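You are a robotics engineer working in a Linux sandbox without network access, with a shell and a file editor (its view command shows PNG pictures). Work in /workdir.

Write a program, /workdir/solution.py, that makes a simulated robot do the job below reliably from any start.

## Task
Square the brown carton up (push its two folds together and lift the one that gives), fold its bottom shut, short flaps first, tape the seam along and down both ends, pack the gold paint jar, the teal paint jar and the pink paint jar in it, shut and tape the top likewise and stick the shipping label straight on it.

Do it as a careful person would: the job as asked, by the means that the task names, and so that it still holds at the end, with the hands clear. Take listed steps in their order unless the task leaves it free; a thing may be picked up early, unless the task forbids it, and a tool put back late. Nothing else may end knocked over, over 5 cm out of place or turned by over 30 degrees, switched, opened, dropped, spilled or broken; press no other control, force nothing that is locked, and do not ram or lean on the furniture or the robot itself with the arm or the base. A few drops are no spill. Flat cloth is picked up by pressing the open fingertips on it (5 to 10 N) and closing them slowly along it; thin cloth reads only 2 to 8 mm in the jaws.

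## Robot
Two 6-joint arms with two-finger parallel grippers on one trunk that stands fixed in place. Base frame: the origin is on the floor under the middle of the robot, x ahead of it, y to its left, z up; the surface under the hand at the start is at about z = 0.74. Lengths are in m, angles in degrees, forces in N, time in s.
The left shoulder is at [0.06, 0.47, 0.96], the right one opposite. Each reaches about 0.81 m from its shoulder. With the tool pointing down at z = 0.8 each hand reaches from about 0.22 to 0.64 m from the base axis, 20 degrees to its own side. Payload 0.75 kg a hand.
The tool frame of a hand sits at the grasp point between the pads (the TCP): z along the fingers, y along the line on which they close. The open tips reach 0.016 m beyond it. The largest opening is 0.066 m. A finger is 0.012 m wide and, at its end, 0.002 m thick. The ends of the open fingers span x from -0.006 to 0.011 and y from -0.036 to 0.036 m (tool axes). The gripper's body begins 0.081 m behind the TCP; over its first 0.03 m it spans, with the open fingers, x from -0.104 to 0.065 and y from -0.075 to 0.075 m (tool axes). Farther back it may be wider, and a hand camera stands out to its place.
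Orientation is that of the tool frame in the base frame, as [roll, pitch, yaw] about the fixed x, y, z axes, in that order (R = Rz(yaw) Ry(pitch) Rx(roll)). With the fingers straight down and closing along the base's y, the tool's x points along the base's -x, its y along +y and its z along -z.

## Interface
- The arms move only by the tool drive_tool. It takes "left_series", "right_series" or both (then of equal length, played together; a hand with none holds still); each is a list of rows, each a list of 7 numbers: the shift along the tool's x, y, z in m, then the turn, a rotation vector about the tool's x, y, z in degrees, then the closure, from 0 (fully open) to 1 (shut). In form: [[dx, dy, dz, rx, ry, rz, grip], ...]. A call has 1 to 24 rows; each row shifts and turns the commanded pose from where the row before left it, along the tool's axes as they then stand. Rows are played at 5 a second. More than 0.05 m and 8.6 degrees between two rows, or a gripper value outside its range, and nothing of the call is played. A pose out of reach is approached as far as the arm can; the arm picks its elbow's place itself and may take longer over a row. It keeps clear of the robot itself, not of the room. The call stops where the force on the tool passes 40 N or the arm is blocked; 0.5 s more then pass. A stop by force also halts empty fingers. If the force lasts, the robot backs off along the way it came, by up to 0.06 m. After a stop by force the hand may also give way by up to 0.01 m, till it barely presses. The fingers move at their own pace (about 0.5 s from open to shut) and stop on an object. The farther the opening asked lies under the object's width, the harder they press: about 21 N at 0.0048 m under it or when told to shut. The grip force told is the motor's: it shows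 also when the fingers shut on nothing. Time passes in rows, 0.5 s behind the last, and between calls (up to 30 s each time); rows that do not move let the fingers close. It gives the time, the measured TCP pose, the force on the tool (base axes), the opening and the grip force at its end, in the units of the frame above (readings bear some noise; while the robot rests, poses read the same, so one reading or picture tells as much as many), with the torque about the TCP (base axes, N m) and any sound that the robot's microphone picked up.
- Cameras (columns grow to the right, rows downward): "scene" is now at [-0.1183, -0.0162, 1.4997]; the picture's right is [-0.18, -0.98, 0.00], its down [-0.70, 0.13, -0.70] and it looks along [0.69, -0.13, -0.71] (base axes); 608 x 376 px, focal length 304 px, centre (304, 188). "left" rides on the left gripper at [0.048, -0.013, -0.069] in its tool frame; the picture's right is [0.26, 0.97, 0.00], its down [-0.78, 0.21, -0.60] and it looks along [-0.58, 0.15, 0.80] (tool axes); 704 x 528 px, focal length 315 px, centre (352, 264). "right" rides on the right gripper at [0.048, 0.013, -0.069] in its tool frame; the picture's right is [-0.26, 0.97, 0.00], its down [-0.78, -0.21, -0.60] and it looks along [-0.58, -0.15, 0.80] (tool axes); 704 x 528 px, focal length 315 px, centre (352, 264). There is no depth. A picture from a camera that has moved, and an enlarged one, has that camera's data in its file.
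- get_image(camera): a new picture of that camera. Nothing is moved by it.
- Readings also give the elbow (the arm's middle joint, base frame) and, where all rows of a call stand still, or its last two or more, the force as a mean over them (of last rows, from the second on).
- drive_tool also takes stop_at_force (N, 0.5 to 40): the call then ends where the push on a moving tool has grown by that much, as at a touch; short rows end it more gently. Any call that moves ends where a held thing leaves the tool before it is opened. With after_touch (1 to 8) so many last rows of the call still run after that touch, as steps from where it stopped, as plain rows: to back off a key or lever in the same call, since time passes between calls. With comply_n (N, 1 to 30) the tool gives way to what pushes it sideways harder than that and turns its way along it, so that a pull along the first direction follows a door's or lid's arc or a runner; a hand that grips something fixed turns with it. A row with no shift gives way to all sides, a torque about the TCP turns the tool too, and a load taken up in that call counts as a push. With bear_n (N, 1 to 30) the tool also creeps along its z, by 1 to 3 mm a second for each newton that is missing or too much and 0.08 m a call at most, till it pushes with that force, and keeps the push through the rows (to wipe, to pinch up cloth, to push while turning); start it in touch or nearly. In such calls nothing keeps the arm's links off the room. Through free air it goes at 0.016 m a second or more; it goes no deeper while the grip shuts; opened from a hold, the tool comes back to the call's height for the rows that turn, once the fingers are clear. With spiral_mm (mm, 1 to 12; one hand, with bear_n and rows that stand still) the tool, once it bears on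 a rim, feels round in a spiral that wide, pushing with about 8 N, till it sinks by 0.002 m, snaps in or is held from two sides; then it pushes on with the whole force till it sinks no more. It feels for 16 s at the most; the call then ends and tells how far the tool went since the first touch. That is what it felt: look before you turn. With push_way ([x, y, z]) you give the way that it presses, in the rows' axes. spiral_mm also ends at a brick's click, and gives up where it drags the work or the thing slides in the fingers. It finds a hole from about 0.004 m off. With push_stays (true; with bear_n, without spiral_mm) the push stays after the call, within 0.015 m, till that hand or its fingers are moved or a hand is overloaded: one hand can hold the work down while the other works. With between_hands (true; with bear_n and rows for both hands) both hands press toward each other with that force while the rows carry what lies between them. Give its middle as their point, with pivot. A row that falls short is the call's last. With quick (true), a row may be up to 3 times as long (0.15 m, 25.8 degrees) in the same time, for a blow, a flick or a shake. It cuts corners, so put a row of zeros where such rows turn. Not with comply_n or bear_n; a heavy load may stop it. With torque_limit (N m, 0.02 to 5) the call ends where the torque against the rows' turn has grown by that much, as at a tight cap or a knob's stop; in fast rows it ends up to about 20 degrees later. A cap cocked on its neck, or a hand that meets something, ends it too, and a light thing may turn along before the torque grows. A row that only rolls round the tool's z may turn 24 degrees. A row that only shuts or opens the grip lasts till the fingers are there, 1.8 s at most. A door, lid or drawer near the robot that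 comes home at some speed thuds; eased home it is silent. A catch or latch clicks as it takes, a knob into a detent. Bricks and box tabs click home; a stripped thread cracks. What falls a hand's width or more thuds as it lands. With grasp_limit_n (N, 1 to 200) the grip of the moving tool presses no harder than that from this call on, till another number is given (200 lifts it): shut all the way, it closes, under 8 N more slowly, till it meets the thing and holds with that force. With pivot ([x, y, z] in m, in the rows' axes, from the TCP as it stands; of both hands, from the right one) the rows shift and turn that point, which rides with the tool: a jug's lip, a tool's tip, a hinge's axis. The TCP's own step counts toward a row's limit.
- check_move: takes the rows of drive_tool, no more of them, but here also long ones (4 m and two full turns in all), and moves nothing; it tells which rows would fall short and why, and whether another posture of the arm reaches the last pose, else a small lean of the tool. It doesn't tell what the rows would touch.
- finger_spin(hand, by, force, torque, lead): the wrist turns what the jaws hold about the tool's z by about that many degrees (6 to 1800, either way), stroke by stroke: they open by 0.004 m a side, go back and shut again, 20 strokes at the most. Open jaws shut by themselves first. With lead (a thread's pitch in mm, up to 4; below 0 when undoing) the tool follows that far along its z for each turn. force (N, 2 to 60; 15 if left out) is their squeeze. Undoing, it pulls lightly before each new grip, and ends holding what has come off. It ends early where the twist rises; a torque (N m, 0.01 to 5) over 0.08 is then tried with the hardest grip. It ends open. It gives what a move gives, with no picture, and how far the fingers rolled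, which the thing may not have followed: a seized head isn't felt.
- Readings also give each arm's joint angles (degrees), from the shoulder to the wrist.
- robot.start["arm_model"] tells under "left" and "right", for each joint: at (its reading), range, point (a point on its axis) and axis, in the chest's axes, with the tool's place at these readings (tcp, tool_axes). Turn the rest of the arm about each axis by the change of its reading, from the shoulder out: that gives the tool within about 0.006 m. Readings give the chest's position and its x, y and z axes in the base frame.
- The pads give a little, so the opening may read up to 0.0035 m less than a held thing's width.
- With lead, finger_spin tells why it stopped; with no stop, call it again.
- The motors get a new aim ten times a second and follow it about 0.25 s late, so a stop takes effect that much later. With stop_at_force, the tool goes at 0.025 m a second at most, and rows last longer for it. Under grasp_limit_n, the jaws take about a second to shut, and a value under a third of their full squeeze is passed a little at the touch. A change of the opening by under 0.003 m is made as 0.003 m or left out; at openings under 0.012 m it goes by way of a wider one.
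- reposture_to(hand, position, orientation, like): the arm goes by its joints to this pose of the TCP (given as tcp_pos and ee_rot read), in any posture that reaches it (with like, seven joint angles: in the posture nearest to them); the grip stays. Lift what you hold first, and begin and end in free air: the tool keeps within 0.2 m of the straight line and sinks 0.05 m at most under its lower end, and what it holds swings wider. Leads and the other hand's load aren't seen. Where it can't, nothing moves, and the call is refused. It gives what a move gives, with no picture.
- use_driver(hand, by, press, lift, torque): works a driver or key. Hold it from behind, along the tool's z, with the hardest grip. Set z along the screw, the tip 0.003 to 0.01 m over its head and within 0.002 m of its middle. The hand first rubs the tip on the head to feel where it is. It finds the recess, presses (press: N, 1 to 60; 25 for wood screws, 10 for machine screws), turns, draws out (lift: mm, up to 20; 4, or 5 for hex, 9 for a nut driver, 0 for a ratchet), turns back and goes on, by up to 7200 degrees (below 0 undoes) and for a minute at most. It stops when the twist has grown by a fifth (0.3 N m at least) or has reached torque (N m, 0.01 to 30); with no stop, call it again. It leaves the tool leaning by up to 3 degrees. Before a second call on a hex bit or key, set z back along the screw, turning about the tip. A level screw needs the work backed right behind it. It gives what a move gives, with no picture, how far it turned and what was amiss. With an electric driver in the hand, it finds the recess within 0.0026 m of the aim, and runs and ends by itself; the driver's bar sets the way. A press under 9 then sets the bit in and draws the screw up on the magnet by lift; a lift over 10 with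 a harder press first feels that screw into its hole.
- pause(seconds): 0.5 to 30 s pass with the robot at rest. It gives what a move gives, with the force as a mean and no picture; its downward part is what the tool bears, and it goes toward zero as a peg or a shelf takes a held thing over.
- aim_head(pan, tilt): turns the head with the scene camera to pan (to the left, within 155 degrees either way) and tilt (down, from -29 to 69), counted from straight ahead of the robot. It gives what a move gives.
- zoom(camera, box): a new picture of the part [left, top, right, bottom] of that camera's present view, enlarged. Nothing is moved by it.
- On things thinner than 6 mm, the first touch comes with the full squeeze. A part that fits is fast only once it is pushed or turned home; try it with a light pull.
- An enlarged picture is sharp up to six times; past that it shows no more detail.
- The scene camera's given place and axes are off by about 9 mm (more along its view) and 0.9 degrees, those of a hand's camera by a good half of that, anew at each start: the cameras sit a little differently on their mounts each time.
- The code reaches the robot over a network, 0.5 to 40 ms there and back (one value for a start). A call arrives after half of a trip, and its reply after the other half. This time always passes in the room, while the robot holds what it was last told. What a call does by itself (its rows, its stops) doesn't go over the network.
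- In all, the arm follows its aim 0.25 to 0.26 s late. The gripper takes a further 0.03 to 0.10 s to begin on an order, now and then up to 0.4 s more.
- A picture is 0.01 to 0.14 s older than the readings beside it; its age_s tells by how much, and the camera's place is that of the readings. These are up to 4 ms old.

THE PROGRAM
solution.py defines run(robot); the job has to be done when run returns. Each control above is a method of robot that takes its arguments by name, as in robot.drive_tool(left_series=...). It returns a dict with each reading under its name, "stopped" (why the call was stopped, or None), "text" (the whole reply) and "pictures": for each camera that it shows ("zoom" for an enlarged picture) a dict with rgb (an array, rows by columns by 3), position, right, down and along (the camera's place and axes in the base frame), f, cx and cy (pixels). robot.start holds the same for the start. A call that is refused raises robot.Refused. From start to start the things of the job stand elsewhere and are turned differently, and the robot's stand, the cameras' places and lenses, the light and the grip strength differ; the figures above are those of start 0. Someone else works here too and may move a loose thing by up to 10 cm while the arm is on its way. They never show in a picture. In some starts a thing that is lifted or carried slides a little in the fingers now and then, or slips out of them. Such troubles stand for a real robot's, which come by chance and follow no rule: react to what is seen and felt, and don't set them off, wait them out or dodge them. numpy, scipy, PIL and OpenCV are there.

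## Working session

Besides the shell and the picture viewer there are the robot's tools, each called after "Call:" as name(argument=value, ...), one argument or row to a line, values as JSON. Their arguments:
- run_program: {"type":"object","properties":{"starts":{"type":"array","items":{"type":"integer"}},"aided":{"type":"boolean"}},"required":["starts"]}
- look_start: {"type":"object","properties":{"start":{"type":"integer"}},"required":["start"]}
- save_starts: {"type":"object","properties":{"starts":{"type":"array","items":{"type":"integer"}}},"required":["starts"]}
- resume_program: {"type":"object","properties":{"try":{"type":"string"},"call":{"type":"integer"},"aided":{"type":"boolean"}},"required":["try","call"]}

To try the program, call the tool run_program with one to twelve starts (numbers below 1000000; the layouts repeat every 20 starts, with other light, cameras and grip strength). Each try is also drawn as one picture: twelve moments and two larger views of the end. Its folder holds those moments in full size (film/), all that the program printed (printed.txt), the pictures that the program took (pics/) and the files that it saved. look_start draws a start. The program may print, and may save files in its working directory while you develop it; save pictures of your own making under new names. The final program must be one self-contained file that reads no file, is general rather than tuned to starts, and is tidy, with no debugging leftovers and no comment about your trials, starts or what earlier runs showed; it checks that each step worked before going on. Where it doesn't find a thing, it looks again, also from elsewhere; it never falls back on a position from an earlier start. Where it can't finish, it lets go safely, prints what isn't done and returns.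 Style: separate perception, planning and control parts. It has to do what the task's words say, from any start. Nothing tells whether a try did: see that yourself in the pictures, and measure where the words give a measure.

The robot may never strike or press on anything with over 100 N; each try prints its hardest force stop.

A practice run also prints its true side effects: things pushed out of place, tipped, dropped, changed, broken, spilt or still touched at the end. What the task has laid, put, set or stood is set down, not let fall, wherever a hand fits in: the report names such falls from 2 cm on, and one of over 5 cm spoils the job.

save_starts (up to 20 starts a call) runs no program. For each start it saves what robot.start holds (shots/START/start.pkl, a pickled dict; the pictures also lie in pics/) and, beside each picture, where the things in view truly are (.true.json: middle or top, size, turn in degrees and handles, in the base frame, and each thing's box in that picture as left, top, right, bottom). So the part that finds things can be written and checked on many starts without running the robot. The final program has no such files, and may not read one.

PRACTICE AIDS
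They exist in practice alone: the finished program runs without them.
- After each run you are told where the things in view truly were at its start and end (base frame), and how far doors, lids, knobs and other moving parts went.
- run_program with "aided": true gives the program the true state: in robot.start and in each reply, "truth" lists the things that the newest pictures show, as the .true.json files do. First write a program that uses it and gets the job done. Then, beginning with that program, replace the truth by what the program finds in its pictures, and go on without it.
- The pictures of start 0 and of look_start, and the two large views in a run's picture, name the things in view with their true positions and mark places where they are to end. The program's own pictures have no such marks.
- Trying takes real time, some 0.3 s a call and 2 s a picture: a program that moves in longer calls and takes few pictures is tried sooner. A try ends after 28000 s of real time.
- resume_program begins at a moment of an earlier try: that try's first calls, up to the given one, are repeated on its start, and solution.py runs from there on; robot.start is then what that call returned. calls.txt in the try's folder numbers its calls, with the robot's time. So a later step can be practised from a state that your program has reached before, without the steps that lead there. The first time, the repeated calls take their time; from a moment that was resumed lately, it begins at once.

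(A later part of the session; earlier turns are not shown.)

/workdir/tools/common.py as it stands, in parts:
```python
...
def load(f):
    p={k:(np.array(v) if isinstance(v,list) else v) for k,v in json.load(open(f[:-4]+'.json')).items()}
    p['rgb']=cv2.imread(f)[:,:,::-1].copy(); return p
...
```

```bash
cd /workdir && cat tools/l.sh tools/c.sh tools/b.sh tools/st.py; for s in 23 24 26 27 28 29; do echo "--- $s"; grep -E "^===|SAYS" runs/102_start$s/log.txt | cut -c1-130 | tail -14; done
```

```text
#!/bin/bash
# l.sh run [step regexp] [grep] : condensed log; run = NNN or NNN_startS
cd /workdir; R=runs/$1; [ -d $R ] || R=$(ls -d runs/$1* | head -1)
awk -v s="^=== (${2:-[0-9]+}) " '/^===/{on=($0~s)||/END|GAVE|CRASH/} on' $R/log.txt | grep -vE "zoom|get_image" | grep -E "${3:-.}" | sed -E 's/ +$//; s/ +/ /g; s/ w(66.[01]|65.[58]|0.0)//g' | cut -c1-${W:-230}
#!/bin/bash
# c.sh run stepregex [grep] : log with runs of feel-steps and travel collapsed
W=${W:-200} /workdir/tools/l.sh "$1" "$2" "$3" | grep -vE "let_go|p\[-?[0-9]+ -?[0-9]+ 1[12][0-9]{2}\].*(\|\| *)?$" | sed -E 's/ [a-z_]+:([0-9]+)/ :\1/' | awk '{k=$2; if(k==p&&k~/^:/){h=$0;n++} else {if(n)print h; n=0; print}; p=k} END{if(n)print h}'
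#!/bin/bash
# b.sh STOP [RESUME run-dir index] : development build ; b.sh final : the clean program
cd /workdir
for f in a_geom b_things c_percept d_plan e_control f_job; do cat src/$f.py; [ $f != f_job ] && echo && echo; done > solution.py
if [ "$1" != final ]; then
  R=None; [ -n "$2" ] && D=runs/$2 && { [ -d $D ] || D=$(ls -d runs/$2* | head -1); } && R="'/workdir/$D/st_$3.pkl'" && grep "^=== $3 " $D/log.txt
  echo "STOP, RESUME, BLIND_END = ${1:-99}, $R, ${BLIND:-True}; ATTEMPTS = ${ATT:-3}" >> solution.py; cat src/z_dev.py >> solution.py; [ -f dev/patch.py ] && cat dev/patch.py >> solution.py
fi
python3 -m py_compile solution.py
"""load a saved job state offline: job, T = state('087', 6)"""
import glob,pickle,sys,time,os
os.makedirs('/tmp/st',exist_ok=True); _cwd=os.getcwd(); os.chdir('/tmp/st')
for f in ('a_geom','b_things','c_percept','d_plan','e_control','f_job','z_dev'): exec(compile(open(f'/workdir/src/{f}.py').read(),f,'exec'))
os.chdir(_cwd)
def rundir(run): return f'/workdir/runs/{run}' if os.path.isdir(f'/workdir/runs/{run}') else sorted(glob.glob(f'/workdir/runs/{run}*'))[0]
def state(run,index):
    d=pickle.load(open(f'{rundir(run)}/st_{index}.pkl','rb')); job=object.__new__(Job); vars(job).update(decode(d['job'])); return job,d['T']
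def pics(run,kind='zoom'):
    import json
    out=[]
    for f in sorted(glob.glob(f'{rundir(run)}/pics/*_{kind}.png')):
        j=json.load(open(f[:-4]+'.json')); j['rgb']=cv2.imread(f)[...,::-1].copy(); j['file']=f; out.append(j)
    return out
r2=lambda x:round(float(x),2)
--- 23
=== 0 look over the table (after call 0, t=0.0, real 0)
=== 1 move the gold jar aside (after call 20, t=7.7, real 39)
=== 2 move the teal jar aside (after call 32, t=51.4, real 82)
=== 3 move the pink jar aside (after call 43, t=74.6, real 117)
>> SAYS Trying to move the pink jar aside: the jar was moved.
=== 4 open the carton (after call 67, t=117.3, real 182)
=== 5 stand the carton up (after call 170, t=270.8, real 434)
=== 6 square the carton (after call 194, t=316.0, real 506)
=== 7 fold the bottom's short flaps (after call 211, t=351.1, real 564)
=== 8 shut and tape the bottom (after call 229, t=397.8, real 630)
>> SAYS Trying to shut and tape the bottom: the tape did not stick to the far wall.
>> SAYS Trying to shut and tape the bottom: the tape did not stick to the far wall.
>> SAYS Trying to shut and tape the bottom: the tape did not stick to the far wall.
=== GAVE UP
--- 24
=== 7 fold the bottom's short flaps (after call 169, t=302.0, real 475)
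=== 8 shut and tape the bottom (after call 187, t=349.2, real 543)
=== 9 tip the carton on its side (after call 261, t=513.2, real 904)
=== 10 stand the carton on its bottom (after call 293, t=589.2, real 1019)
=== 11 pack the gold jar (after call 317, t=632.6, real 1095)
=== 12 pack the teal jar (after call 338, t=674.5, real 1157)
=== 13 pack the pink jar (after call 358, t=715.2, real 1218)
=== 14 set the carton for taping (after call 378, t=751.0, real 1271)
=== 15 fold the top's short flaps (after call 395, t=790.2, real 1337)
=== 16 shut and tape the top (after call 412, t=841.4, real 1415)
>> SAYS Trying to shut and tape the top: the tape does not run along the seam and down the wall.
>> SAYS Trying to shut and tape the top: the tape does not run along the seam and down the wall.
>> SAYS Trying to shut and tape the top: the tape does not run along the seam and down the wall.
=== GAVE UP
--- 26
=== 0 look over the table (after call 0, t=0.0, real 0)
=== 1 move the gold jar aside (after call 19, t=6.0, real 36)
=== 2 move the teal jar aside (after call 31, t=51.9, real 84)
=== 3 move the pink jar aside (after call 42, t=76.7, real 123)
=== 4 open the carton (after call 54, t=103.0, real 159)
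=== 5 stand the carton up (after call 139, t=229.7, real 354)
=== 6 square the carton (after call 158, t=271.5, real 422)
>> SAYS Trying to square the carton: the carton is not square.
=== 7 fold the bottom's short flaps (after call 197, t=348.1, real 551)
=== 8 shut and tape the bottom (after call 215, t=394.8, real 619)
>> SAYS Trying to shut and tape the bottom: the tape did not stick to the far wall.
>> SAYS Trying to shut and tape the bottom: the tape did not stick to the far wall.
>> SAYS Trying to shut and tape the bottom: the tape did not stick to the far wall.
=== GAVE UP
--- 27
=== 6 square the carton (after call 191, t=345.0, real 576)
=== 7 fold the bottom's short flaps (after call 208, t=380.8, real 637)
=== 8 shut and tape the bottom (after call 227, t=427.1, real 711)
=== 9 tip the carton on its side (after call 301, t=586.5, real 1079)
=== 10 stand the carton on its bottom (after call 336, t=653.7, real 1200)
=== 11 pack the gold jar (after call 355, t=694.9, real 1267)
=== 12 pack the teal jar (after call 375, t=733.2, real 1323)
=== 13 pack the pink jar (after call 395, t=771.2, real 1384)
=== 14 set the carton for taping (after call 415, t=806.7, real 1443)
=== 15 fold the top's short flaps (after call 432, t=842.8, real 1503)
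=== 16 shut and tape the top (after call 450, t=888.9, real 1579)
=== 17 stick the label on (after call 524, t=1050.8, real 1989)
=== 18 leave the tape gun in its place (after call 585, t=1156.6, real 2501)
=== 19 END (after call 585, t=1156.6, real 2501)
--- 28
=== 0 look over the table (after call 0, t=0.0, real 0)
=== 1 move the gold jar aside (after call 19, t=6.6, real 37)
=== 2 move the teal jar aside (after call 30, t=48.2, real 76)
=== 3 move the pink jar aside (after call 42, t=74.6, real 118)
=== 4 open the carton (after call 44, t=74.6, real 119)
=== 5 stand the carton up (after call 119, t=186.4, real 298)
=== 6 square the carton (after call 137, t=226.4, real 360)
>> SAYS Trying to square the carton: the carton is not square.
=== 7 fold the bottom's short flaps (after call 176, t=302.6, real 484)
=== 8 shut and tape the bottom (after call 194, t=350.3, real 556)
>> SAYS Trying to shut and tape the bottom: the tape gun in the hand is not to be seen.
>> SAYS Trying to shut and tape the bottom: the tape gun in the hand is not to be seen.
>> SAYS Trying to shut and tape the bottom: the tape gun in the hand is not to be seen.
=== GAVE UP
--- 29
=== 0 look over the table (after call 0, t=0.0, real 0)
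=== 1 move the gold jar aside (after call 19, t=6.7, real 39)
=== 2 move the teal jar aside (after call 31, t=51.2, real 86)
=== 3 move the pink jar aside (after call 42, t=75.7, real 126)
=== 4 open the carton (after call 53, t=100.0, real 167)
=== 5 stand the carton up (after call 135, t=219.7, real 378)
>> SAYS Trying to stand the carton up: the carton is not in the hand.
=== 6 square the carton (after call 170, t=299.4, real 508)
=== 7 fold the bottom's short flaps (after call 187, t=335.6, real 571)
=== 8 shut and tape the bottom (after call 204, t=386.1, real 649)
>> SAYS Trying to shut and tape the bottom: the tape gun is not in the hand.
>> SAYS Trying to shut and tape the bottom: the tape tore off.
>> SAYS Trying to shut and tape the bottom: the tape tore off.
=== GAVE UP
```

```bash
cd /workdir && W=210 tools/l.sh 102_start23 8 | head -64
```

```text
=== 8 shut and tape the bottom (after call 229, t=397.8, real 630)
>> saw carton [370 -81] h54.9 roll0 sk0.0 fl0 ERR [-1 -4 -1] h1.1 sk0.3
#232 fold_longs:1774 |l p[545 300 1183] e[2 2 0] F[-10 1 -5] |r p[469 -348 1162] e[0 -1 1] F[0 -1 4] w48.0 || C[371 -77 864] hrt[54 0 0] sk-0 lbf=90 rbf=92
#233 fold_longs:1774 |l p[374 13 1057] e[2 -1 5] F[1 2 4] |r p[313 -148 1052] e[-1 1 -1] F[1 0 4] w48.0
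#234 fold_longs:1776 |l p[372 14 1031] e[0 0 0] F[0 -1 4] |r p[311 -148 1033] e[-2 1 0] F[0 0 4] w48.0
#237 fold_longs:1779 |l p[341 -38 969] e[7 2 8] F[4 3 9] |r p[352 -99 973] e[2 -1 5] F[-6 -10 5] w48.0 || C[375 -75 864] hrt[56 0 0] sk3 bbf=60 fbf=58 lbf=90 rbf=92
#238 fold_longs:1780 |l p[331 -54 955] e[3 -3 17] F[1 -4 15] || C[375 -75 864] hrt[56 0 0] sk3 bbf=66 fbf=63 lbf=90 rbf=92
#239 fold_longs:1781 |r p[344 -144 1021] e[0 0 0] F[6 5 -2] w48.0 || C[375 -75 864] hrt[56 0 0] sk3 bbf=66 fbf=64 lbf=90 rbf=92
#240 fold_longs:1782 |l p[331 -55 933] e[1 -5 21] r[-2 -1 0] F[0 -3 20] w47.1 || C[373 -76 864] hrt[54 0 0] sk0 bbf=90 fbf=89 lbf=91 rbf=91
#241 fold_longs:1783 |r p[402 -677 1328] e[-1 2 0] F[2 1 -5] w48.0
>> saw carton [372 -80] h56.0 roll0 sk0.0 fl90 ERR [-1 -4 -1] h1.5 sk-0.5
>> saw gun [564 -451] 5
#247 hover_over_gun:1794 |r p[385 -466 1069] e[0 -3 2] F[8 -2 3]
#248 hover_over_gun:1794 |r p[368 -437 870] e[1 1 2] F[1 -2 3]
#249 hover_over_gun:1795 |r p[368 -437 819] e[1 1 0] F[1 1 3]
>> filled vivid 0.97
#252 take_gun:1806 |r p[373 -437 764] e[6 1 1] F[-5 1 2] w22.2 || C[373 -76 864] hrt[54 0 0] sk1 bbf=90 fbf=89 lbf=91 rbf=91
#253 take_gun:1808 |r p[367 -438 871] e[-1 0 -4] F[1 1 -11] w21.6
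#254 take_gun:1809 |r p[369 -438 1075] e[2 0 -3] F[10 2 2] w21.6 || C[374 -76 864] hrt[54 0 0] sk1 bbf=90 fbf=89 lbf=91 rbf=91
#255 take_gun:1809 |r p[368 -438 1074] e[1 0 -3] F[9 1 0] w21.6
#256 lay_tape:1841 |r p[578 -210 1130] e[3 -2 -7] F[-17 -6 -12] w21.6 roller[260 39 13] lean5 side-2
#257 lay_tape:1842 |r p[597 -226 1118] e[-2 -2 -9] F[4 1 2] w21.6 roller[187 -37 19] lean-14 side-12
>> saw grip [-207 35 -6] pitch37 roller [171 -45 28] ERR [-13 -4 8] grip31.3
#260 lay_tape:1844 |r p[600 -228 1041] e[2 -3 -11] F[18 2 -2] w21.6 roller[163 -10 -57] lean-20 side-3
#261 lay_tape:1845 |r p[573 -209 1042] e[1 -1 -10] F[18 4 -4] w21.6 roller[131 -9 -57] lean-20 side-3
#262 lay_tape:1845 |r p[568 -206 1042] e[3 -4 -10] F[17 2 -3] w21.6 roller[127 -10 -57] lean-20 side-3
#263 lay_tape:1845 |r p[565 -206 1044] e[5 -6 -8] F[18 0 -4] w21.6 roller[129 -10 -58] lean-18 side-2
#264 lay_tape:1845 |r p[562 -205 1044] e[6 -9 -8] F[19 0 -3] w21.6 roller[128 -12 -60] lean-17 side-3
#265 lay_tape:1845 |r p[558 -204 1044] e[7 -12 -8] r[-2 -2 0] F[19 0 -3] w21.9 roller[127 -11 -62] lean-16 side-2
#266 lay_tape:1845 |r p[554 -202 1044] e[8 -12 -8] r[-2 -2 0] F[20 1 -3] w22.2 roller[127 -10 -63] lean-15 side-1
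#267 lay_tape:1845 |r p[549 -198 1044] e[8 -12 -8] r[-2 -2 0] F[19 0 -2] w22.5 roller[128 -11 -66] lean-13 side-2
>> SAYS Trying to shut and tape the bottom: the tape did not stick to the far wall.
#268 let_go:1941 |l p[331 -55 941] e[0 -1 6] F[0 -2 0] w48.6 |r p[551 -200 1039] e[2 -1 -7] F[-11 -3 -6] w22.2 || C[374 -76 864] hrt[54 0 0] sk1 bbf=83 fbf=81 lbf=90 rbf=91
#269 let_go:1943 |r p[570 -212 1136] e[2 -1 -9] F[-15 -3 -11] w21.6 || C[374 -76 864] hrt[54 0 0] sk1 bbf=81 fbf=79 lbf=90 rbf=91
#270 let_go:1949 |l p[320 -36 969] e[1 1 0] F[6 -12 0] w56.7 || C[368 -68 864] hrt[54 0 0] sk1 bbf=54 fbf=57 lbf=90 rbf=91
#271 let_go:1951 |l p[451 663 1252] e[-1 -1 0] F[8 3 7] w56.4 || C[368 -68 864] hrt[54 0 0] sk1 bbf=53 fbf=53 lbf=90 rbf=91
#272 let_go:1951 |l p[332 758 1287] e[0 -2 -1] F[6 5 8] w56.4
#274 return_gun:1815 |r p[369 -438 1075] e[2 -1 -3] F[10 2 -1] w21.6 || C[367 -68 864] hrt[53 0 0] sk0 bbf=53 fbf=53 rbf=91
#275 return_gun:1816 |r p[366 -438 897] e[-1 0 -2] F[0 0 2] w21.6 || C[368 -68 864] hrt[54 0 0] sk1 bbf=53 fbf=53 lbf=90 rbf=91
#276 return_gun:1816 |r p[365 -440 831] e[-2 -2 -2] F[0 -2 -2] w21.6
#277 return_gun:1817 |r p[370 -438 767] e[3 0 2] F[-5 -2 7] w21.6
#278 return_gun:1818 |r p[368 -438 879] e[1 0 1] F[1 2 -5] w65.7
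#279 return_gun:1819 |r p[371 -734 1311] e[1 2 -3] F[-4 5 -7] w65.7 ||
>> saw gun [555 -378] 23
>> saw carton [366 -72] h54.1 roll0 sk1.1 fl45 ERR [-2 -4 -1] h0.6 sk0.0
#285 fold_longs:1774 |l p[534 470 1248] e[-2 1 -1] F[-1 0 3] w65.4 |r p[488 -487 1225] e[-1 -1 -1] F[0 -1 4] w47.7
#286 fold_longs:1774 |l p[371 23 1050] e[1 1 -2] F[-2 2 2] w65.4 |r p[307 -140 1050] e[0 -1 -3] F[2 1 3] w47.7 || C[368 -68 864] hrt[54 0 0] sk1 bbf=53 fbf=53 lbf=90 rbf=91
#287 fold_longs:1776 |l p[370 22 1031] e[0 0 -1] F[1 0 3] w65.4 |r p[308 -139 1031] e[1 0 -1] F[1 -1 5] w47.7
#290 fold_longs:1779 |l p[334 -30 963] e[3 1 2] F[2 1 5] w65.4 |r p[345 -88 968] e[1 0 0] F[-7 -8 2] w47.7 || C[368 -67 864] hrt[54 0 0] sk2 bbf=67 fbf=64 lbf=90 rbf=91
#291 fold_longs:1780 |l p[326 -43 948] e[1 -1 10] F[0 -1 11] w65.1 || C[368 -66 864] hrt[55 0 0] sk2 bbf=74 fbf=72 lbf=90 rbf=91
#292 fold_longs:1781 |r p[338 -134 1020] e[0 0 -1] F[6 7 -2] w47.7
#293 fold_longs:1782 |l p[326 -45 933] e[0 -5 21] F[-2 -2 20] w47.4 || C[369 -67 864] hrt[54 0 0] sk1 bbf=90 fbf=89 lbf=91 rbf=91
#294 fold_longs:1783 |r p[404 -682 1331] e[1 3 0] F[1 0 -5] w47.7
>> saw carton [369 -71] h54.9 roll0 sk1.1 fl90 ERR [0 -4 -1] h1.0 sk-0.1
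>> saw gun [555 -377] 23
#300 hover_over_gun:1794 |r p[394 -472 1089] e[-2 -1 1] F[7 -2 4] w65.7
#301 hover_over_gun:1794 |r p[363 -424 870] e[0 0 2] F[0 -2 3] w65.7
#302 hover_over_gun:1795 |r p[364 -424 819] e[1 0 1] F[2 1 4] w65.7
>> filled vivid 0.97
#305 take_gun:1806 |r p[368 -424 764] e[5 0 1] F[-5 -2 6] w21.9
#306 take_gun:1808 |r p[362 -425 871] e[-1 -1 -4] F[0 2 -11] w21.6
#307 take_gun:1809 |r p[364 -424 1074] e[1 0 -3] F[9 2 0] w21.6
#308 take_gun:1809 |r p[364 -425 1074] e[1 0 -3] F[9 1 0] w21.6
#309 lay_tape:1841 |r p[573 -204 1131] e[3 -1 -7] F[-9 -3 -7] w21.6 roller[257 40 14] lean5 side-1
```

```bash
cd /workdir && ls runs/102_start27 runs/102_start27/film; tail -5 runs/102_start27/printed.txt
```

```text
runs/102_start27:
calls.txt
film
film.png
grips.pkl
log.txt
pics
printed.txt
seen.pkl
solution.py
st_0.pkl
st_1.pkl
st_10.pkl
st_11.pkl
st_12.pkl
st_13.pkl
st_14.pkl
st_15.pkl
st_16.pkl
st_17.pkl
st_18.pkl
st_19.pkl
st_2.pkl
st_3.pkl
st_4.pkl
st_5.pkl
st_6.pkl
st_7.pkl
st_8.pkl
st_9.pkl
truth.pkl

runs/102_start27/film:
00_0s.png
01_18s.png
02_70s.png
03_107s.png
04_180s.png
05_262s.png
06_419s.png
07_583s.png
08_721s.png
09_850s.png
10_1047s.png
11_1160s.png
Trying to stand the carton up: the carton is not in the hand.
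Trying to stand the carton up: the carton is not in the hand.
```

```bash
cd /workdir && for s in 23 24 26 27 28 29; do echo "--- $s"; grep -E "saw grip|lay_tape:184[245]|!!.*(rip|snap)|SAYS|=== (8|16)" runs/102_start$s/log.txt | grep -v zoom | sed -E 's/ \|\| C.*(roller)/ \1/; s/lay_tape//; s/ +/ /g' | awk '/:1845/{if(!(p)){print};p=1;h=$0;n++;next} {if(p&&n>1)print h; p=0;n=0; print}' | cut -c1-150 | head -${N:-34}; done | grep -vE "heard: rip$" | head -150
```

```text
--- 23
>> SAYS Trying to move the pink jar aside: the jar was moved.
=== 8 shut and tape the bottom (after call 229, t=397.8, real 630)
#257 :1842 |r p[597 -226 1118] e[-2 -2 -9] F[4 1 2] w21.6 roller[187 -37 19] lean-14 side-12
>> saw grip [-207 35 -6] pitch37 roller [171 -45 28] ERR [-13 -4 8] grip31.3
#260 :1844 |r p[600 -228 1041] e[2 -3 -11] F[18 2 -2] w21.6 roller[163 -10 -57] lean-20 side-3
#261 :1845 |r p[573 -209 1042] e[1 -1 -10] F[18 4 -4] w21.6 roller[131 -9 -57] lean-20 side-3
#267 :1845 |r p[549 -198 1044] e[8 -12 -8] r[-2 -2 0] F[19 0 -2] w22.5 roller[128 -11 -66] lean-13 side-2
>> SAYS Trying to shut and tape the bottom: the tape did not stick to the far wall.
#310 :1842 |r p[596 -220 1120] e[2 -1 -8] F[-19 -4 -12] w21.6 roller[190 -36 19] lean-13 side-12
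>> saw grip [-207 35 -7] pitch38 roller [173 -42 30] ERR [-14 -5 9] grip29.7
#313 :1844 |r p[594 -223 1041] e[1 -3 -10] F[19 2 -3] w21.6 roller[167 -9 -59] lean-19 side-3
#314 :1845 |r p[567 -205 1042] e[0 -4 -10] F[16 3 -3] w21.6 roller[133 -11 -59] lean-19 side-3
#320 :1845 |r p[543 -193 1044] e[8 -13 -8] r[-2 -2 0] F[18 -1 -2] w22.2 roller[128 -12 -67] lean-13 side-1
>> SAYS Trying to shut and tape the bottom: the tape did not stick to the far wall.
#363 :1842 |r p[589 -214 1120] e[2 -2 -7] F[-11 -2 -8] w21.6 roller[186 -22 18] lean-14 side-8
>> saw grip [-208 35 -8] pitch42 roller [175 -29 24] ERR [-11 -4 5] grip28.2
#366 :1844 |r p[590 -216 1042] e[1 -3 -11] F[19 3 -2] w21.6 roller[161 -8 -54] lean-21 side-2
#367 :1845 |r p[563 -196 1044] e[1 -2 -10] F[18 4 -2] w21.6 roller[131 -9 -55] lean-20 side-3
#373 :1845 |r p[540 -186 1045] e[9 -14 -8] r[-2 -2 0] F[20 -1 -3] w22.5 roller[127 -11 -64] lean-14 side-1
>> SAYS Trying to shut and tape the bottom: the tape did not stick to the far wall.
--- 24
=== 8 shut and tape the bottom (after call 187, t=349.2, real 543)
#215 :1842 |r p[568 -262 1120] e[1 -1 -7] F[-19 -2 -14] w21.8 roller[172 -18 47] lean-20 side-8
>> saw grip [-192 31 -6] pitch42 roller [176 -25 42] ERR [3 0 -7] grip32.8
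#218 :1844 |r p[560 -258 1030] e[1 -2 -9] F[7 0 -5] w21.8 roller[149 0 -34] lean-26 side-2
#219 :1845 |r p[539 -242 1030] e[4 -7 -10] F[17 1 -4] w21.8 roller[127 0 -38] lean-24 side-1
#220 :1845 |r p[534 -240 1031] e[6 -9 -9] F[20 -1 -3] w21.8 roller[127 0 -42] lean-22 side-1
>> saw grip [-199 31 -6] pitch42 roller [106 -2 23] ERR [1 4 -7] grip32.6
#228 !! heard: rip, rip
#230 !! heard: rip, rip
#232 !! heard: rip, rip
>> saw grip [-196 36 -10] pitch38 roller [-138 -22 8] ERR [2 -3 8] grip33.3
#242 !! heard: snap
=== 16 shut and tape the top (after call 412, t=841.4, real 1415)
#440 :1842 |r p[564 -285 1049] e[0 -1 -7] F[-16 -1 -10] w21.6 roller[172 -28 50] lean-21 side-10
>> saw grip [-191 30 -5] pitch39 roller [176 -33 45] ERR [3 0 -7] grip32.8
#443 :1844 |r p[552 -281 963] e[-2 -1 -6] F[0 -1 2] w21.6 roller[147 -2 -30] lean-25 side-1
#444 :1845 |r p[532 -266 959] e[2 -7 -9] F[18 -1 -7] w21.6 roller[127 -2 -37] lean-24 side-1
#445 :1845 |r p[528 -264 960] e[4 -10 -9] F[17 -2 -6] w21.6 roller[128 -3 -41] lean-22 side-1
>> saw grip [-196 30 -6] pitch39 roller [101 -7 27] ERR [-4 1 -4] grip33.1
#453 !! heard: rip, rip
#455 !! heard: rip, rip
#457 !! heard: rip, rip
>> saw grip [-196 32 -10] pitch35 roller [-134 -21 9] ERR [0 -1 8] grip32.8
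--- 26
>> SAYS Trying to square the carton: the carton is not square.
=== 8 shut and tape the bottom (after call 215, t=394.8, real 619)
#243 :1842 |r p[582 -239 1121] e[2 -2 -6] F[-21 -5 -13] w21.7 roller[170 3 27] lean-18 side-2
>> saw grip [-206 36 -4] pitch49 roller [166 1 30] ERR [-10 5 2] grip32.8
#246 :1844 |r p[582 -242 1040] e[3 -2 -10] F[22 4 0] w21.7 roller[157 -3 -47] lean-22 side-2
#247 :1845 |r p[557 -224 1041] e[3 -3 -9] F[19 2 -2] w21.7 roller[129 -6 -48] lean-21 side-2
#253 :1845 |r p[534 -212 1044] e[11 -15 -6] r[-2 -2 0] F[23 -1 -2] w22.9 roller[127 -8 -57] lean-14 side-2
>> SAYS Trying to shut and tape the bottom: the tape did not stick to the far wall.
#296 :1842 |r p[580 -236 1120] e[2 0 -7] F[-20 -2 -13] w21.7 roller[169 -2 25] lean-18 side-2
>> saw grip [-207 37 -5] pitch49 roller [163 1 28] ERR [-10 7 1] grip33.1
#299 :1844 |r p[579 -241 1040] e[1 -2 -11] F[22 3 -2] w21.7 roller[156 -7 -48] lean-23 side-3
#300 :1845 |r p[555 -221 1042] e[2 -2 -9] F[20 3 -2] w21.7 roller[129 -9 -48] lean-21 side-3
#306 :1845 |r p[533 -210 1044] e[10 -14 -7] r[-2 -2 0] F[22 0 -1] w22.9 roller[126 -12 -59] lean-14 side-2
>> SAYS Trying to shut and tape the bottom: the tape did not stick to the far wall.
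#349 :1842 |r p[577 -237 1121] e[0 -1 -7] F[-21 -3 -15] w21.7 roller[167 6 22] lean-18 side-1
>> saw grip [-209 38 -3] pitch50 roller [158 5 30] ERR [-15 5 7] grip33.0
#352 :1844 |r p[579 -244 1040] e[2 -2 -12] F[22 3 -1] w21.7 roller[159 -3 -53] lean-22 side-2
#353 :1845 |r p[554 -224 1042] e[1 -1 -10] F[19 4 -2] w21.7 roller[129 -6 -53] lean-21 side-2
#359 :1845 |r p[531 -212 1045] e[9 -13 -7] F[21 0 -1] w22.6 roller[127 -10 -62] lean-14 side-2
>> SAYS Trying to shut and tape the bottom: the tape did not stick to the far wall.
--- 27
>> SAYS Trying to stand the carton up: the carton is not in the hand.
>> SAYS Trying to stand the carton up: the carton is not in the hand.
=== 8 shut and tape the bottom (after call 227, t=427.1, real 711)
#255 :1842 |r p[593 -231 1120] e[2 -2 -8] F[-22 -3 -15] w21.8 roller[175 15 49] lean-21 side3
>> saw grip [-195 32 -8] pitch54 roller [178 13 35] ERR [4 4 -15] grip33.0
#258 :1844 |r p[588 -228 1031] e[3 -2 -11] F[26 5 1] w21.8 roller[151 0 -26] lean-28 side-2
#259 :1845 |r p[565 -214 1032] e[6 -7 -10] F[23 3 -1] w21.8 roller[126 2 -25] lean-27 side-1
#260 :1845 |r p[560 -213 1034] e[7 -10 -8] F[24 3 0] w21.8 roller[127 3 -30] lean-25 side-1
>> saw grip [-199 32 -8] pitch52 roller [95 -5 28] ERR [-3 1 -10] grip33.7
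#268 !! heard: rip, rip
#270 !! heard: rip, rip
#272 !! heard: rip, rip
>> saw grip [-204 35 -8] pitch48 roller [-129 -15 11] ERR [7 -1 7] grip33.0
#282 !! heard: snap
=== 16 shut and tape the top (after call 450, t=888.9, real 1579)
#478 :1842 |r p[608 -234 1050] e[0 -1 -6] F[-20 -3 -10] w21.8 roller[169 9 53] lean-21 side1
>> saw grip [-195 33 -7] pitch53 roller [179 9 34] ERR [8 3 -18] grip32.6
#481 :1844 |r p[598 -227 971] e[-4 4 1] F[18 4 4] w21.8 roller[133 -7 -6] lean-31 side-4
#482 :1845 |r p[580 -224 963] e[6 -9 -7] F[25 2 -4] w21.8 roller[127 -7 -23] lean-27 side-3
>> saw grip [-199 31 -5] pitch50 roller [92 -12 30] ERR [3 4 -11] grip32.9
#490 !! heard: rip, rip
#492 !! heard: rip, rip
#494 !! heard: rip, rip
>> saw grip [-202 31 -8] pitch44 roller [-136 -27 8] ERR [1 0 4] grip32.9
--- 28
>> SAYS Trying to square the carton: the carton is not square.
=== 8 shut and tape the bottom (after call 194, t=350.3, real 556)
#222 :1842 |r p[596 -227 1107] e[-21 -6 -21] F[5 2 1] w21.8 roller[157 -19 19] lean-19 side-2
>> saw grip [-202 33 -9] pitch49 roller [155 -20 16] ERR [0 3 -3] grip33.0
#225 :1844 |r p[617 -221 1036] e[2 -2 -12] F[-13 -3 -6] w21.8 roller[155 -4 -43] lean-25 side-3
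#226 :1845 |r p[591 -206 1037] e[3 -4 -11] F[25 4 -1] w21.8 roller[127 -9 -42] lean-24 side-3
#228 :1845 |r p[583 -206 1038] e[8 -11 -10] F[25 2 0] w21.9 roller[128 -10 -47] lean-21 side-3
>> SAYS Trying to shut and tape the bottom: the tape gun in the hand is not to be seen.
#236 !! heard: snap
#277 :1842 |r p[593 -224 1107] e[-23 -7 -21] F[-15 -3 -9] w21.8 roller[152 -11 14] lean-19 side0
>> saw grip [-205 35 -6] pitch51 roller [151 -9 14] ERR [-1 2 -1] grip31.7
#280 :1844 |r p[609 -222 1042] e[-5 -3 -7] F[4 0 2] w21.8 roller[150 -8 -42] lean-24 side-2
#281 :1845 |r p[590 -208 1040] e[3 -5 -10] F[27 3 0] w21.8 roller[127 -7 -46] lean-24 side-2
#283 :1845 |r p[580 -205 1041] e[6 -9 -9] F[25 2 0] w21.9 roller[128 -13 -50] lean-20 side-3
>> SAYS Trying to shut and tape the bottom: the tape gun in the hand is not to be seen.
#291 !! heard: snap
#332 :1842 |r p[592 -224 1111] e[-21 -6 -17] F[2 2 1] w21.8 roller[156 -14 20] lean-19 side-1
>> saw grip [-203 33 -8] pitch50 roller [154 -12 19] ERR [-2 5 -1] grip32.5
#335 :1844 |r p[610 -220 1042] e[-1 -3 -7] F[-10 -2 -4] w21.8 roller[154 -6 -40] lean-24 side-2
#336 :1845 |r p[587 -206 1040] e[3 -6 -9] F[24 3 1] w21.8 roller[127 -11 -41] lean-24 side-3
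#338 :1845 |r p[578 -205 1041] e[6 -11 -8] F[24 2 -1] w21.8 roller[127 -13 -47] lean-21 side-3
>> SAYS Trying to shut and tape the bottom: the tape gun in the hand is not to be seen.
#346 !! heard: snap
--- 29
>> SAYS Trying to stand the carton up: the carton is not in the hand.
=== 8 shut and tape the bottom (after call 204, t=386.1, real 649)
>> SAYS Trying to shut and tape the bottom: the tape gun is not in the hand.
#264 :1842 |r p[579 -260 1121] e[1 -1 -6] F[-18 -2 -12] w21.7 roller[169 -13 56] lean-22 side-8
>> saw grip [-189 31 -2] pitch43 roller [174 -16 46] ERR [0 4 -11] grip29.2
#267 :1844 |r p[567 -259 1024] e[0 -1 -13] F[16 2 -4] w21.7 roller[146 0 -32] lean-27 side-2
#268 :1845 |r p[548 -245 1028] e[5 -8 -9] F[19 -1 -4] w21.8 roller[128 -2 -34] lean-24 side-2
>> saw grip [-200 33 -3] pitch44 roller [99 -3 20] ERR [-5 4 -14] grip29.3
#275 !! heard: snap, rip
#276 !! heard: rip, rip
#278 !! heard: rip, rip
#280 !! heard: rip, rip
>> SAYS Trying to shut and tape the bottom: the tape tore off.
#284 !! heard: snap
#325 :1842 |r p[582 -268 1121] e[1 -1 -7] F[-18 -2 -13] w21.7 roller[174 -24 56] lean-21 side-11
>> saw grip [-188 32 -1] pitch39 roller [175 -29 48] ERR [-2 0 -9] grip28.8
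#328 :1844 |r p[568 -266 1027] e[0 0 -9] F[5 0 -1] w21.7 roller[147 3 -30] lean-26 side-1
#329 :1845 |r p[548 -252 1026] e[4 -7 -10] F[18 -1 -4] w21.7 roller[127 0 -34] lean-24 side-1
#330 :1845 |r p[543 -250 1027] e[5 -10 -9] F[19 -2 -4] w21.8 roller[128 -1 -37] lean-22 side-1
>> saw grip [-195 34 -2] pitch38 roller [89 -5 24] ERR [-15 1 -8] grip29.1
#343 !! heard: snap
>> SAYS Trying to shut and tape the bottom: the tape tore off.
```

View /workdir/runs/102_start27/film.png

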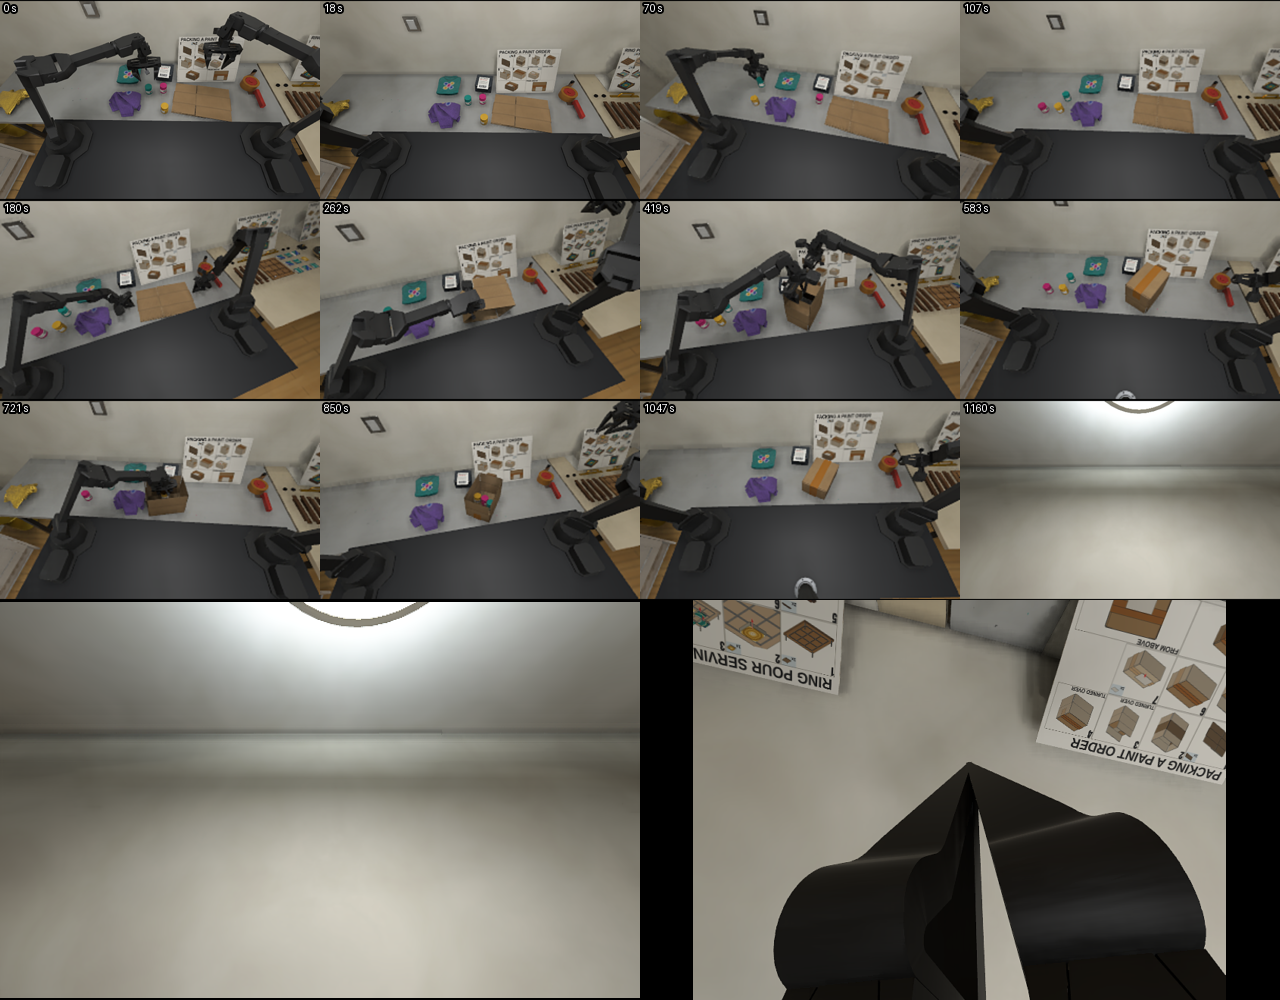

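```bash
cd /workdir && cat tools/mont.py | head -20; ls runs/102_start28/pics | tr '\n' ' ' | cut -c1-900; echo; ls runs/102_start27/pics | tail -8 | tr '\n' ' '; echo; ls runs/102_start24/pics | tail -40 | tr '\n' ' '; W=200 tools/l.sh 102_start24 16 | sed -n '/:1853/,/SAYS/p' | sed -E 's/\|\| C.*(roller)/ \1/' | head -40
```

```text
import sys, cv2, numpy as np
def mont(files, out, cols=3, w=608, labels=None):
    ims=[]
    for i,f in enumerate(files):
        im=cv2.imread(f) if isinstance(f,str) else f
        if im is None: continue
        s=w/im.shape[1]
        im=cv2.resize(im,None,fx=s,fy=s,interpolation=cv2.INTER_AREA if s<1 else cv2.INTER_CUBIC)
        lab=labels[i] if labels else ('/'.join(f.split('/')[-3:]) if isinstance(f,str) else str(i))
        cv2.putText(im,lab,(4,14),cv2.FONT_HERSHEY_SIMPLEX,0.45,(0,255,255),1)
        ims.append(im)
    h=max(i.shape[0] for i in ims)
    ims=[np.pad(i,((0,h-i.shape[0]),(0,w-i.shape[1]),(0,0))) for i in ims]
    while len(ims)%cols: ims.append(np.zeros_like(ims[0]))
    cv2.imwrite(out,np.vstack([np.hstack(ims[i:i+cols]) for i in range(0,len(ims),cols)]))
if __name__=='__main__':
    mont(sys.argv[4:],sys.argv[1],int(sys.argv[2]),int(sys.argv[3]))
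000_left.json 000_left.png 000_right.json 000_right.png 000_scene.json 000_scene.png 006_scene.json 006_scene.png 008_scene.json 008_scene.png 010_scene.json 010_scene.png 012_scene.json 012_scene.png 014_scene.json 014_scene.png 016_scene.json 016_scene.png 018_zoom.json 018_zoom.png 020_zoom.json 020_zoom.png 023_zoom.json 023_zoom.png 027_left.json 027_left.png 037_zoom.json 037_zoom.png 042_left.json 042_left.png 053_zoom.json 053_zoom.png 056_zoom.json 056_zoom.png 061_zoom.json 061_zoom.png 092_zoom.json 092_zoom.png 099_zoom.json 099_zoom.png 143_zoom.json 143_zoom.png 145_zoom.json 145_zoom.png 153_zoom.json 153_zoom.png 164_zoom.json 164_zoom.png 166_zoom.json 166_zoom.png 172_zoom.json 172_zoom.png 183_zoom.json 183_zoom.png 191_zoom.json 191_zoom.png 197_zoom.json 197_zoom.png 208_zoom.json 208_zoom.png 210_zoom.json 210_zoom.png 217_zoom.json 217_zoom.png 230_zoom.json 230_zo

581_zoom.json 581_zoom.png 622_zoom.json 622_zoom.png 639_zoom.json 639_zoom.png 641_scene.json 641_scene.png 
560_zoom.json 560_zoom.png 565_zoom.json 565_zoom.png 573_zoom.json 573_zoom.png 582_zoom.json 582_zoom.png 593_zoom.json 593_zoom.png 614_zoom.json 614_zoom.png 616_zoom.json 616_zoom.png 618_zoom.json 618_zoom.png 625_zoom.json 625_zoom.png 630_zoom.json 630_zoom.png 638_zoom.json 638_zoom.png 640_zoom.json 640_zoom.png 646_zoom.json 646_zoom.png 654_zoom.json 654_zoom.png 663_zoom.json 663_zoom.png 674_zoom.json 674_zoom.png 694_zoom.json 694_zoom.png 696_zoom.json 696_zoom.png 698_zoom.json 698_zoom.png 706_scene.json 706_scene.png #453 lay_tape:1853 |r p[395 -146 1046] e[2 -1 12] F[9 6 7] w21.6 roller[47 -4 13] lean9 side-1
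#453 !! heard: rip, rip
#454 lay_tape:1854 |l p[410 -47 875] e[0 1 0] F[-15 13 1] roller[48 -3 13] lean9 side-1
#455 lay_tape:1856 |r p[338 -97 1047] e[2 0 14] F[-2 -9 6] w21.6 roller[-28 -2 13] lean9 side-0
#455 !! heard: rip, rip
#456 lay_tape:1857 |l p[392 -74 853] e[0 -3 12] F[2 1 10] roller[-29 -5 13] lean9 side-1
#457 lay_tape:1858 |r p[288 -55 1048] e[3 0 14] F[0 -9 7] w21.6 roller[-92 -8 13] lean9 side-2
#457 !! heard: rip, rip
#458 lay_tape:1859 |r p[165 43 1016] e[-3 -1 -8] F[3 -14 -5] w21.6  roller[-137 -29 12] lean44 side-4
#459 lay_tape:1859 |r p[121 79 948] e[-1 -2 -8] F[6 -15 -2] w21.6 roller[-134 -24 3] lean68 side-3
>> saw grip [-196 32 -10] pitch35 roller [-134 -21 9] ERR [0 -1 8] grip32.8
#462 lay_tape:1862 |r p[131 76 925] e[-1 -1 -13] F[-3 9 -6] w21.6  roller[-126 -11 -23] lean67 side-1
#463 lay_tape:1865 |r p[133 70 928] e[-12 3 -8] r[2 2 1] F[-9 21 -9] w21.8  roller[-126 -13 -27] lean65 side-1
#463 !! heard: rip
#464 lay_tape:1866 |r p[134 69 911] e[-11 2 -5] r[2 2 1] F[-5 4 0] w22.1  roller[-125 -14 -44] lean65 side-1
#464 !! heard: rip
#465 lay_tape:1866 |r p[134 69 902] e[-11 3 -3] r[2 2 1] F[-5 -2 2] w22.1 roller[-127 -14 -55] lean64 side-2
#465 !! heard: snap, rip
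#466 lay_tape:1867 |r p[205 16 1076] e[-3 2 -10] F[0 15 -2] w22.1 roller[-176 -9 42] lean17 side-3
#466 !! heard: snap
#467 lay_tape:1867 |r p[217 5 1087] e[-3 2 -10] F[0 15 -1] w22.1 roller[-180 -15 52] lean11 side-4
#468 lay_tape:1868 |r p[453 -192 1140] e[-2 0 -7] F[-11 -3 -10] w21.8 roller[48 -2 125] lean-13 side-2
#469 lay_tape:1869 |l p[399 -64 884] e[1 -1 4] F[8 -8 -4] roller[49 -1 125] lean-13 side-1
#470 shut_and_tape:1875 |l p[450 533 1256] e[-2 -2 -1] F[10 4 7] || C[356 -120 790] hrt[49 0 0] sk2 btf=90 ftf=91 ltf=102 rbf=90 rtf=102
#471 shut_and_tape:1875 |l p[380 599 1277] e[-1 -2 1] F[7 5 9]
#473 return_gun:1815 |r p[402 -523 1073] e[0 2 -4] F[2 1 -10] w21.6
#474 return_gun:1816 |r p[399 -525 896] e[-3 0 -3] F[0 0 2] w21.6
#475 return_gun:1816 |r p[400 -526 831] e[-2 -1 -2] F[1 -2 0] w21.6
#476 return_gun:1817 |r p[402 -525 766] e[0 0 1] F[-7 2 6] w21.6
#477 return_gun:1818 |r p[402 -524 878] e[0 1 -1] F[0 2 -6]
#478 return_gun:1819 |r p[370 -737 1320] e[-2 1 0] F[-5 5 -9] ||
>> saw gun [597 -570] -2
>> saw carton [355 -120] h50.5 roll0 sk1.5 fl90 ERR [-1 -1 2] h1.3 sk-0.9
>> is_taped False
>> SAYS Trying to shut and tape the top: the tape does not run along the seam and down the wall.
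#531 lay_tape:1853 |r p[401 -152 1045] e[3 -2 8] F[9 6 3] w23.5 roller[90 0 13] lean20 side0
#531 !! heard: rip
#532 lay_tape:1854 |l p[413 -51 874] e[0 1 -1] F[-15 14 0] roller[91 2 13] lean21 side1
#533 lay_tape:1856 |r p[344 -103 1046] e[3 -1 9] F[-2 -9 3] w23.5 roller[18 0 14] lean21 side0
#533 !! heard: rip, rip
```

```bash
cd /workdir && ls runs/102_start24/pics | grep zoom.png | tr '\n' ' ' | cut -c400-; cat > /tmp/g.py <<'E'
exec(open('tools/st.py').read())
for s in (24,):
    for g in pickle.load(open(f'runs/102_start{s}/grips.pkl','rb')): pass
E
grep -n "zoom" runs/102_start28/calls.txt | tail -22 | cut -c1-60 | tr '\n' ';'
```

```text
png 311_zoom.png 335_zoom.png 337_zoom.png 344_zoom.png 360_zoom.png 362_zoom.png 364_zoom.png 374_zoom.png 384_zoom.png 387_zoom.png 396_zoom.png 406_zoom.png 408_zoom.png 416_zoom.png 426_zoom.png 433_zoom.png 442_zoom.png 444_zoom.png 451_zoom.png 462_zoom.png 468_zoom.png 476_zoom.png 478_zoom.png 483_zoom.png 492_zoom.png 501_zoom.png 512_zoom.png 533_zoom.png 535_zoom.png 537_zoom.png 544_zoom.png 549_zoom.png 558_zoom.png 560_zoom.png 565_zoom.png 573_zoom.png 582_zoom.png 593_zoom.png 614_zoom.png 616_zoom.png 618_zoom.png 625_zoom.png 630_zoom.png 638_zoom.png 640_zoom.png 646_zoom.png 654_zoom.png 663_zoom.png 674_zoom.png 694_zoom.png 696_zoom.png 698_zoom.png 
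209:209 379.9 s zoom;211:211 381.3 s zoom;216:216 392.2 s zoom;224:224 411.2 s zoom;234:234 431.1 s zoom;249:249 473.1 s zoom;251:251 474.5 s zoom;256:256 486.4 s zoom;264:264 504.1 s zoom;266:266 505.5 s zoom;271:271 516.4 s zoom;279:279 535.7 s zoom;289:289 555.2 s zoom;304:304 597.1 s zoom;306:306 598.6 s zoom;311:311 610.6 s zoom;319:319 628.3 s zoom;321:321 629.7 s zoom;326:326 640.6 s zoom;334:334 659.6 s zoom;344:344 679.3 s zoom;359:359 721.2 s zoom;
```

```bash
cd /workdir && ls runs/102_start28/pics | grep zoom.png | tr '\n' ' ' | cut -c250-; P=runs/102_start24/pics; Q=runs/102_start28/pics; A=($(ls $Q/*zoom.png)); n=${#A[@]}; python3 tools/mont.py v/a.png 3 600 $P/535_zoom.png $P/616_zoom.png $P/696_zoom.png ${A[$((n-3))]} ${A[$((n-2))]} runs/102_start27/pics/639_zoom.png
```

```text
0_zoom.png 217_zoom.png 230_zoom.png 236_zoom.png 245_zoom.png 247_zoom.png 252_zoom.png 261_zoom.png 272_zoom.png 289_zoom.png 291_zoom.png 296_zoom.png 305_zoom.png 307_zoom.png 312_zoom.png 321_zoom.png 332_zoom.png 348_zoom.png 350_zoom.png 355_zoom.png 364_zoom.png 366_zoom.png 371_zoom.png 380_zoom.png 390_zoom.png 406_zoom.png 
```

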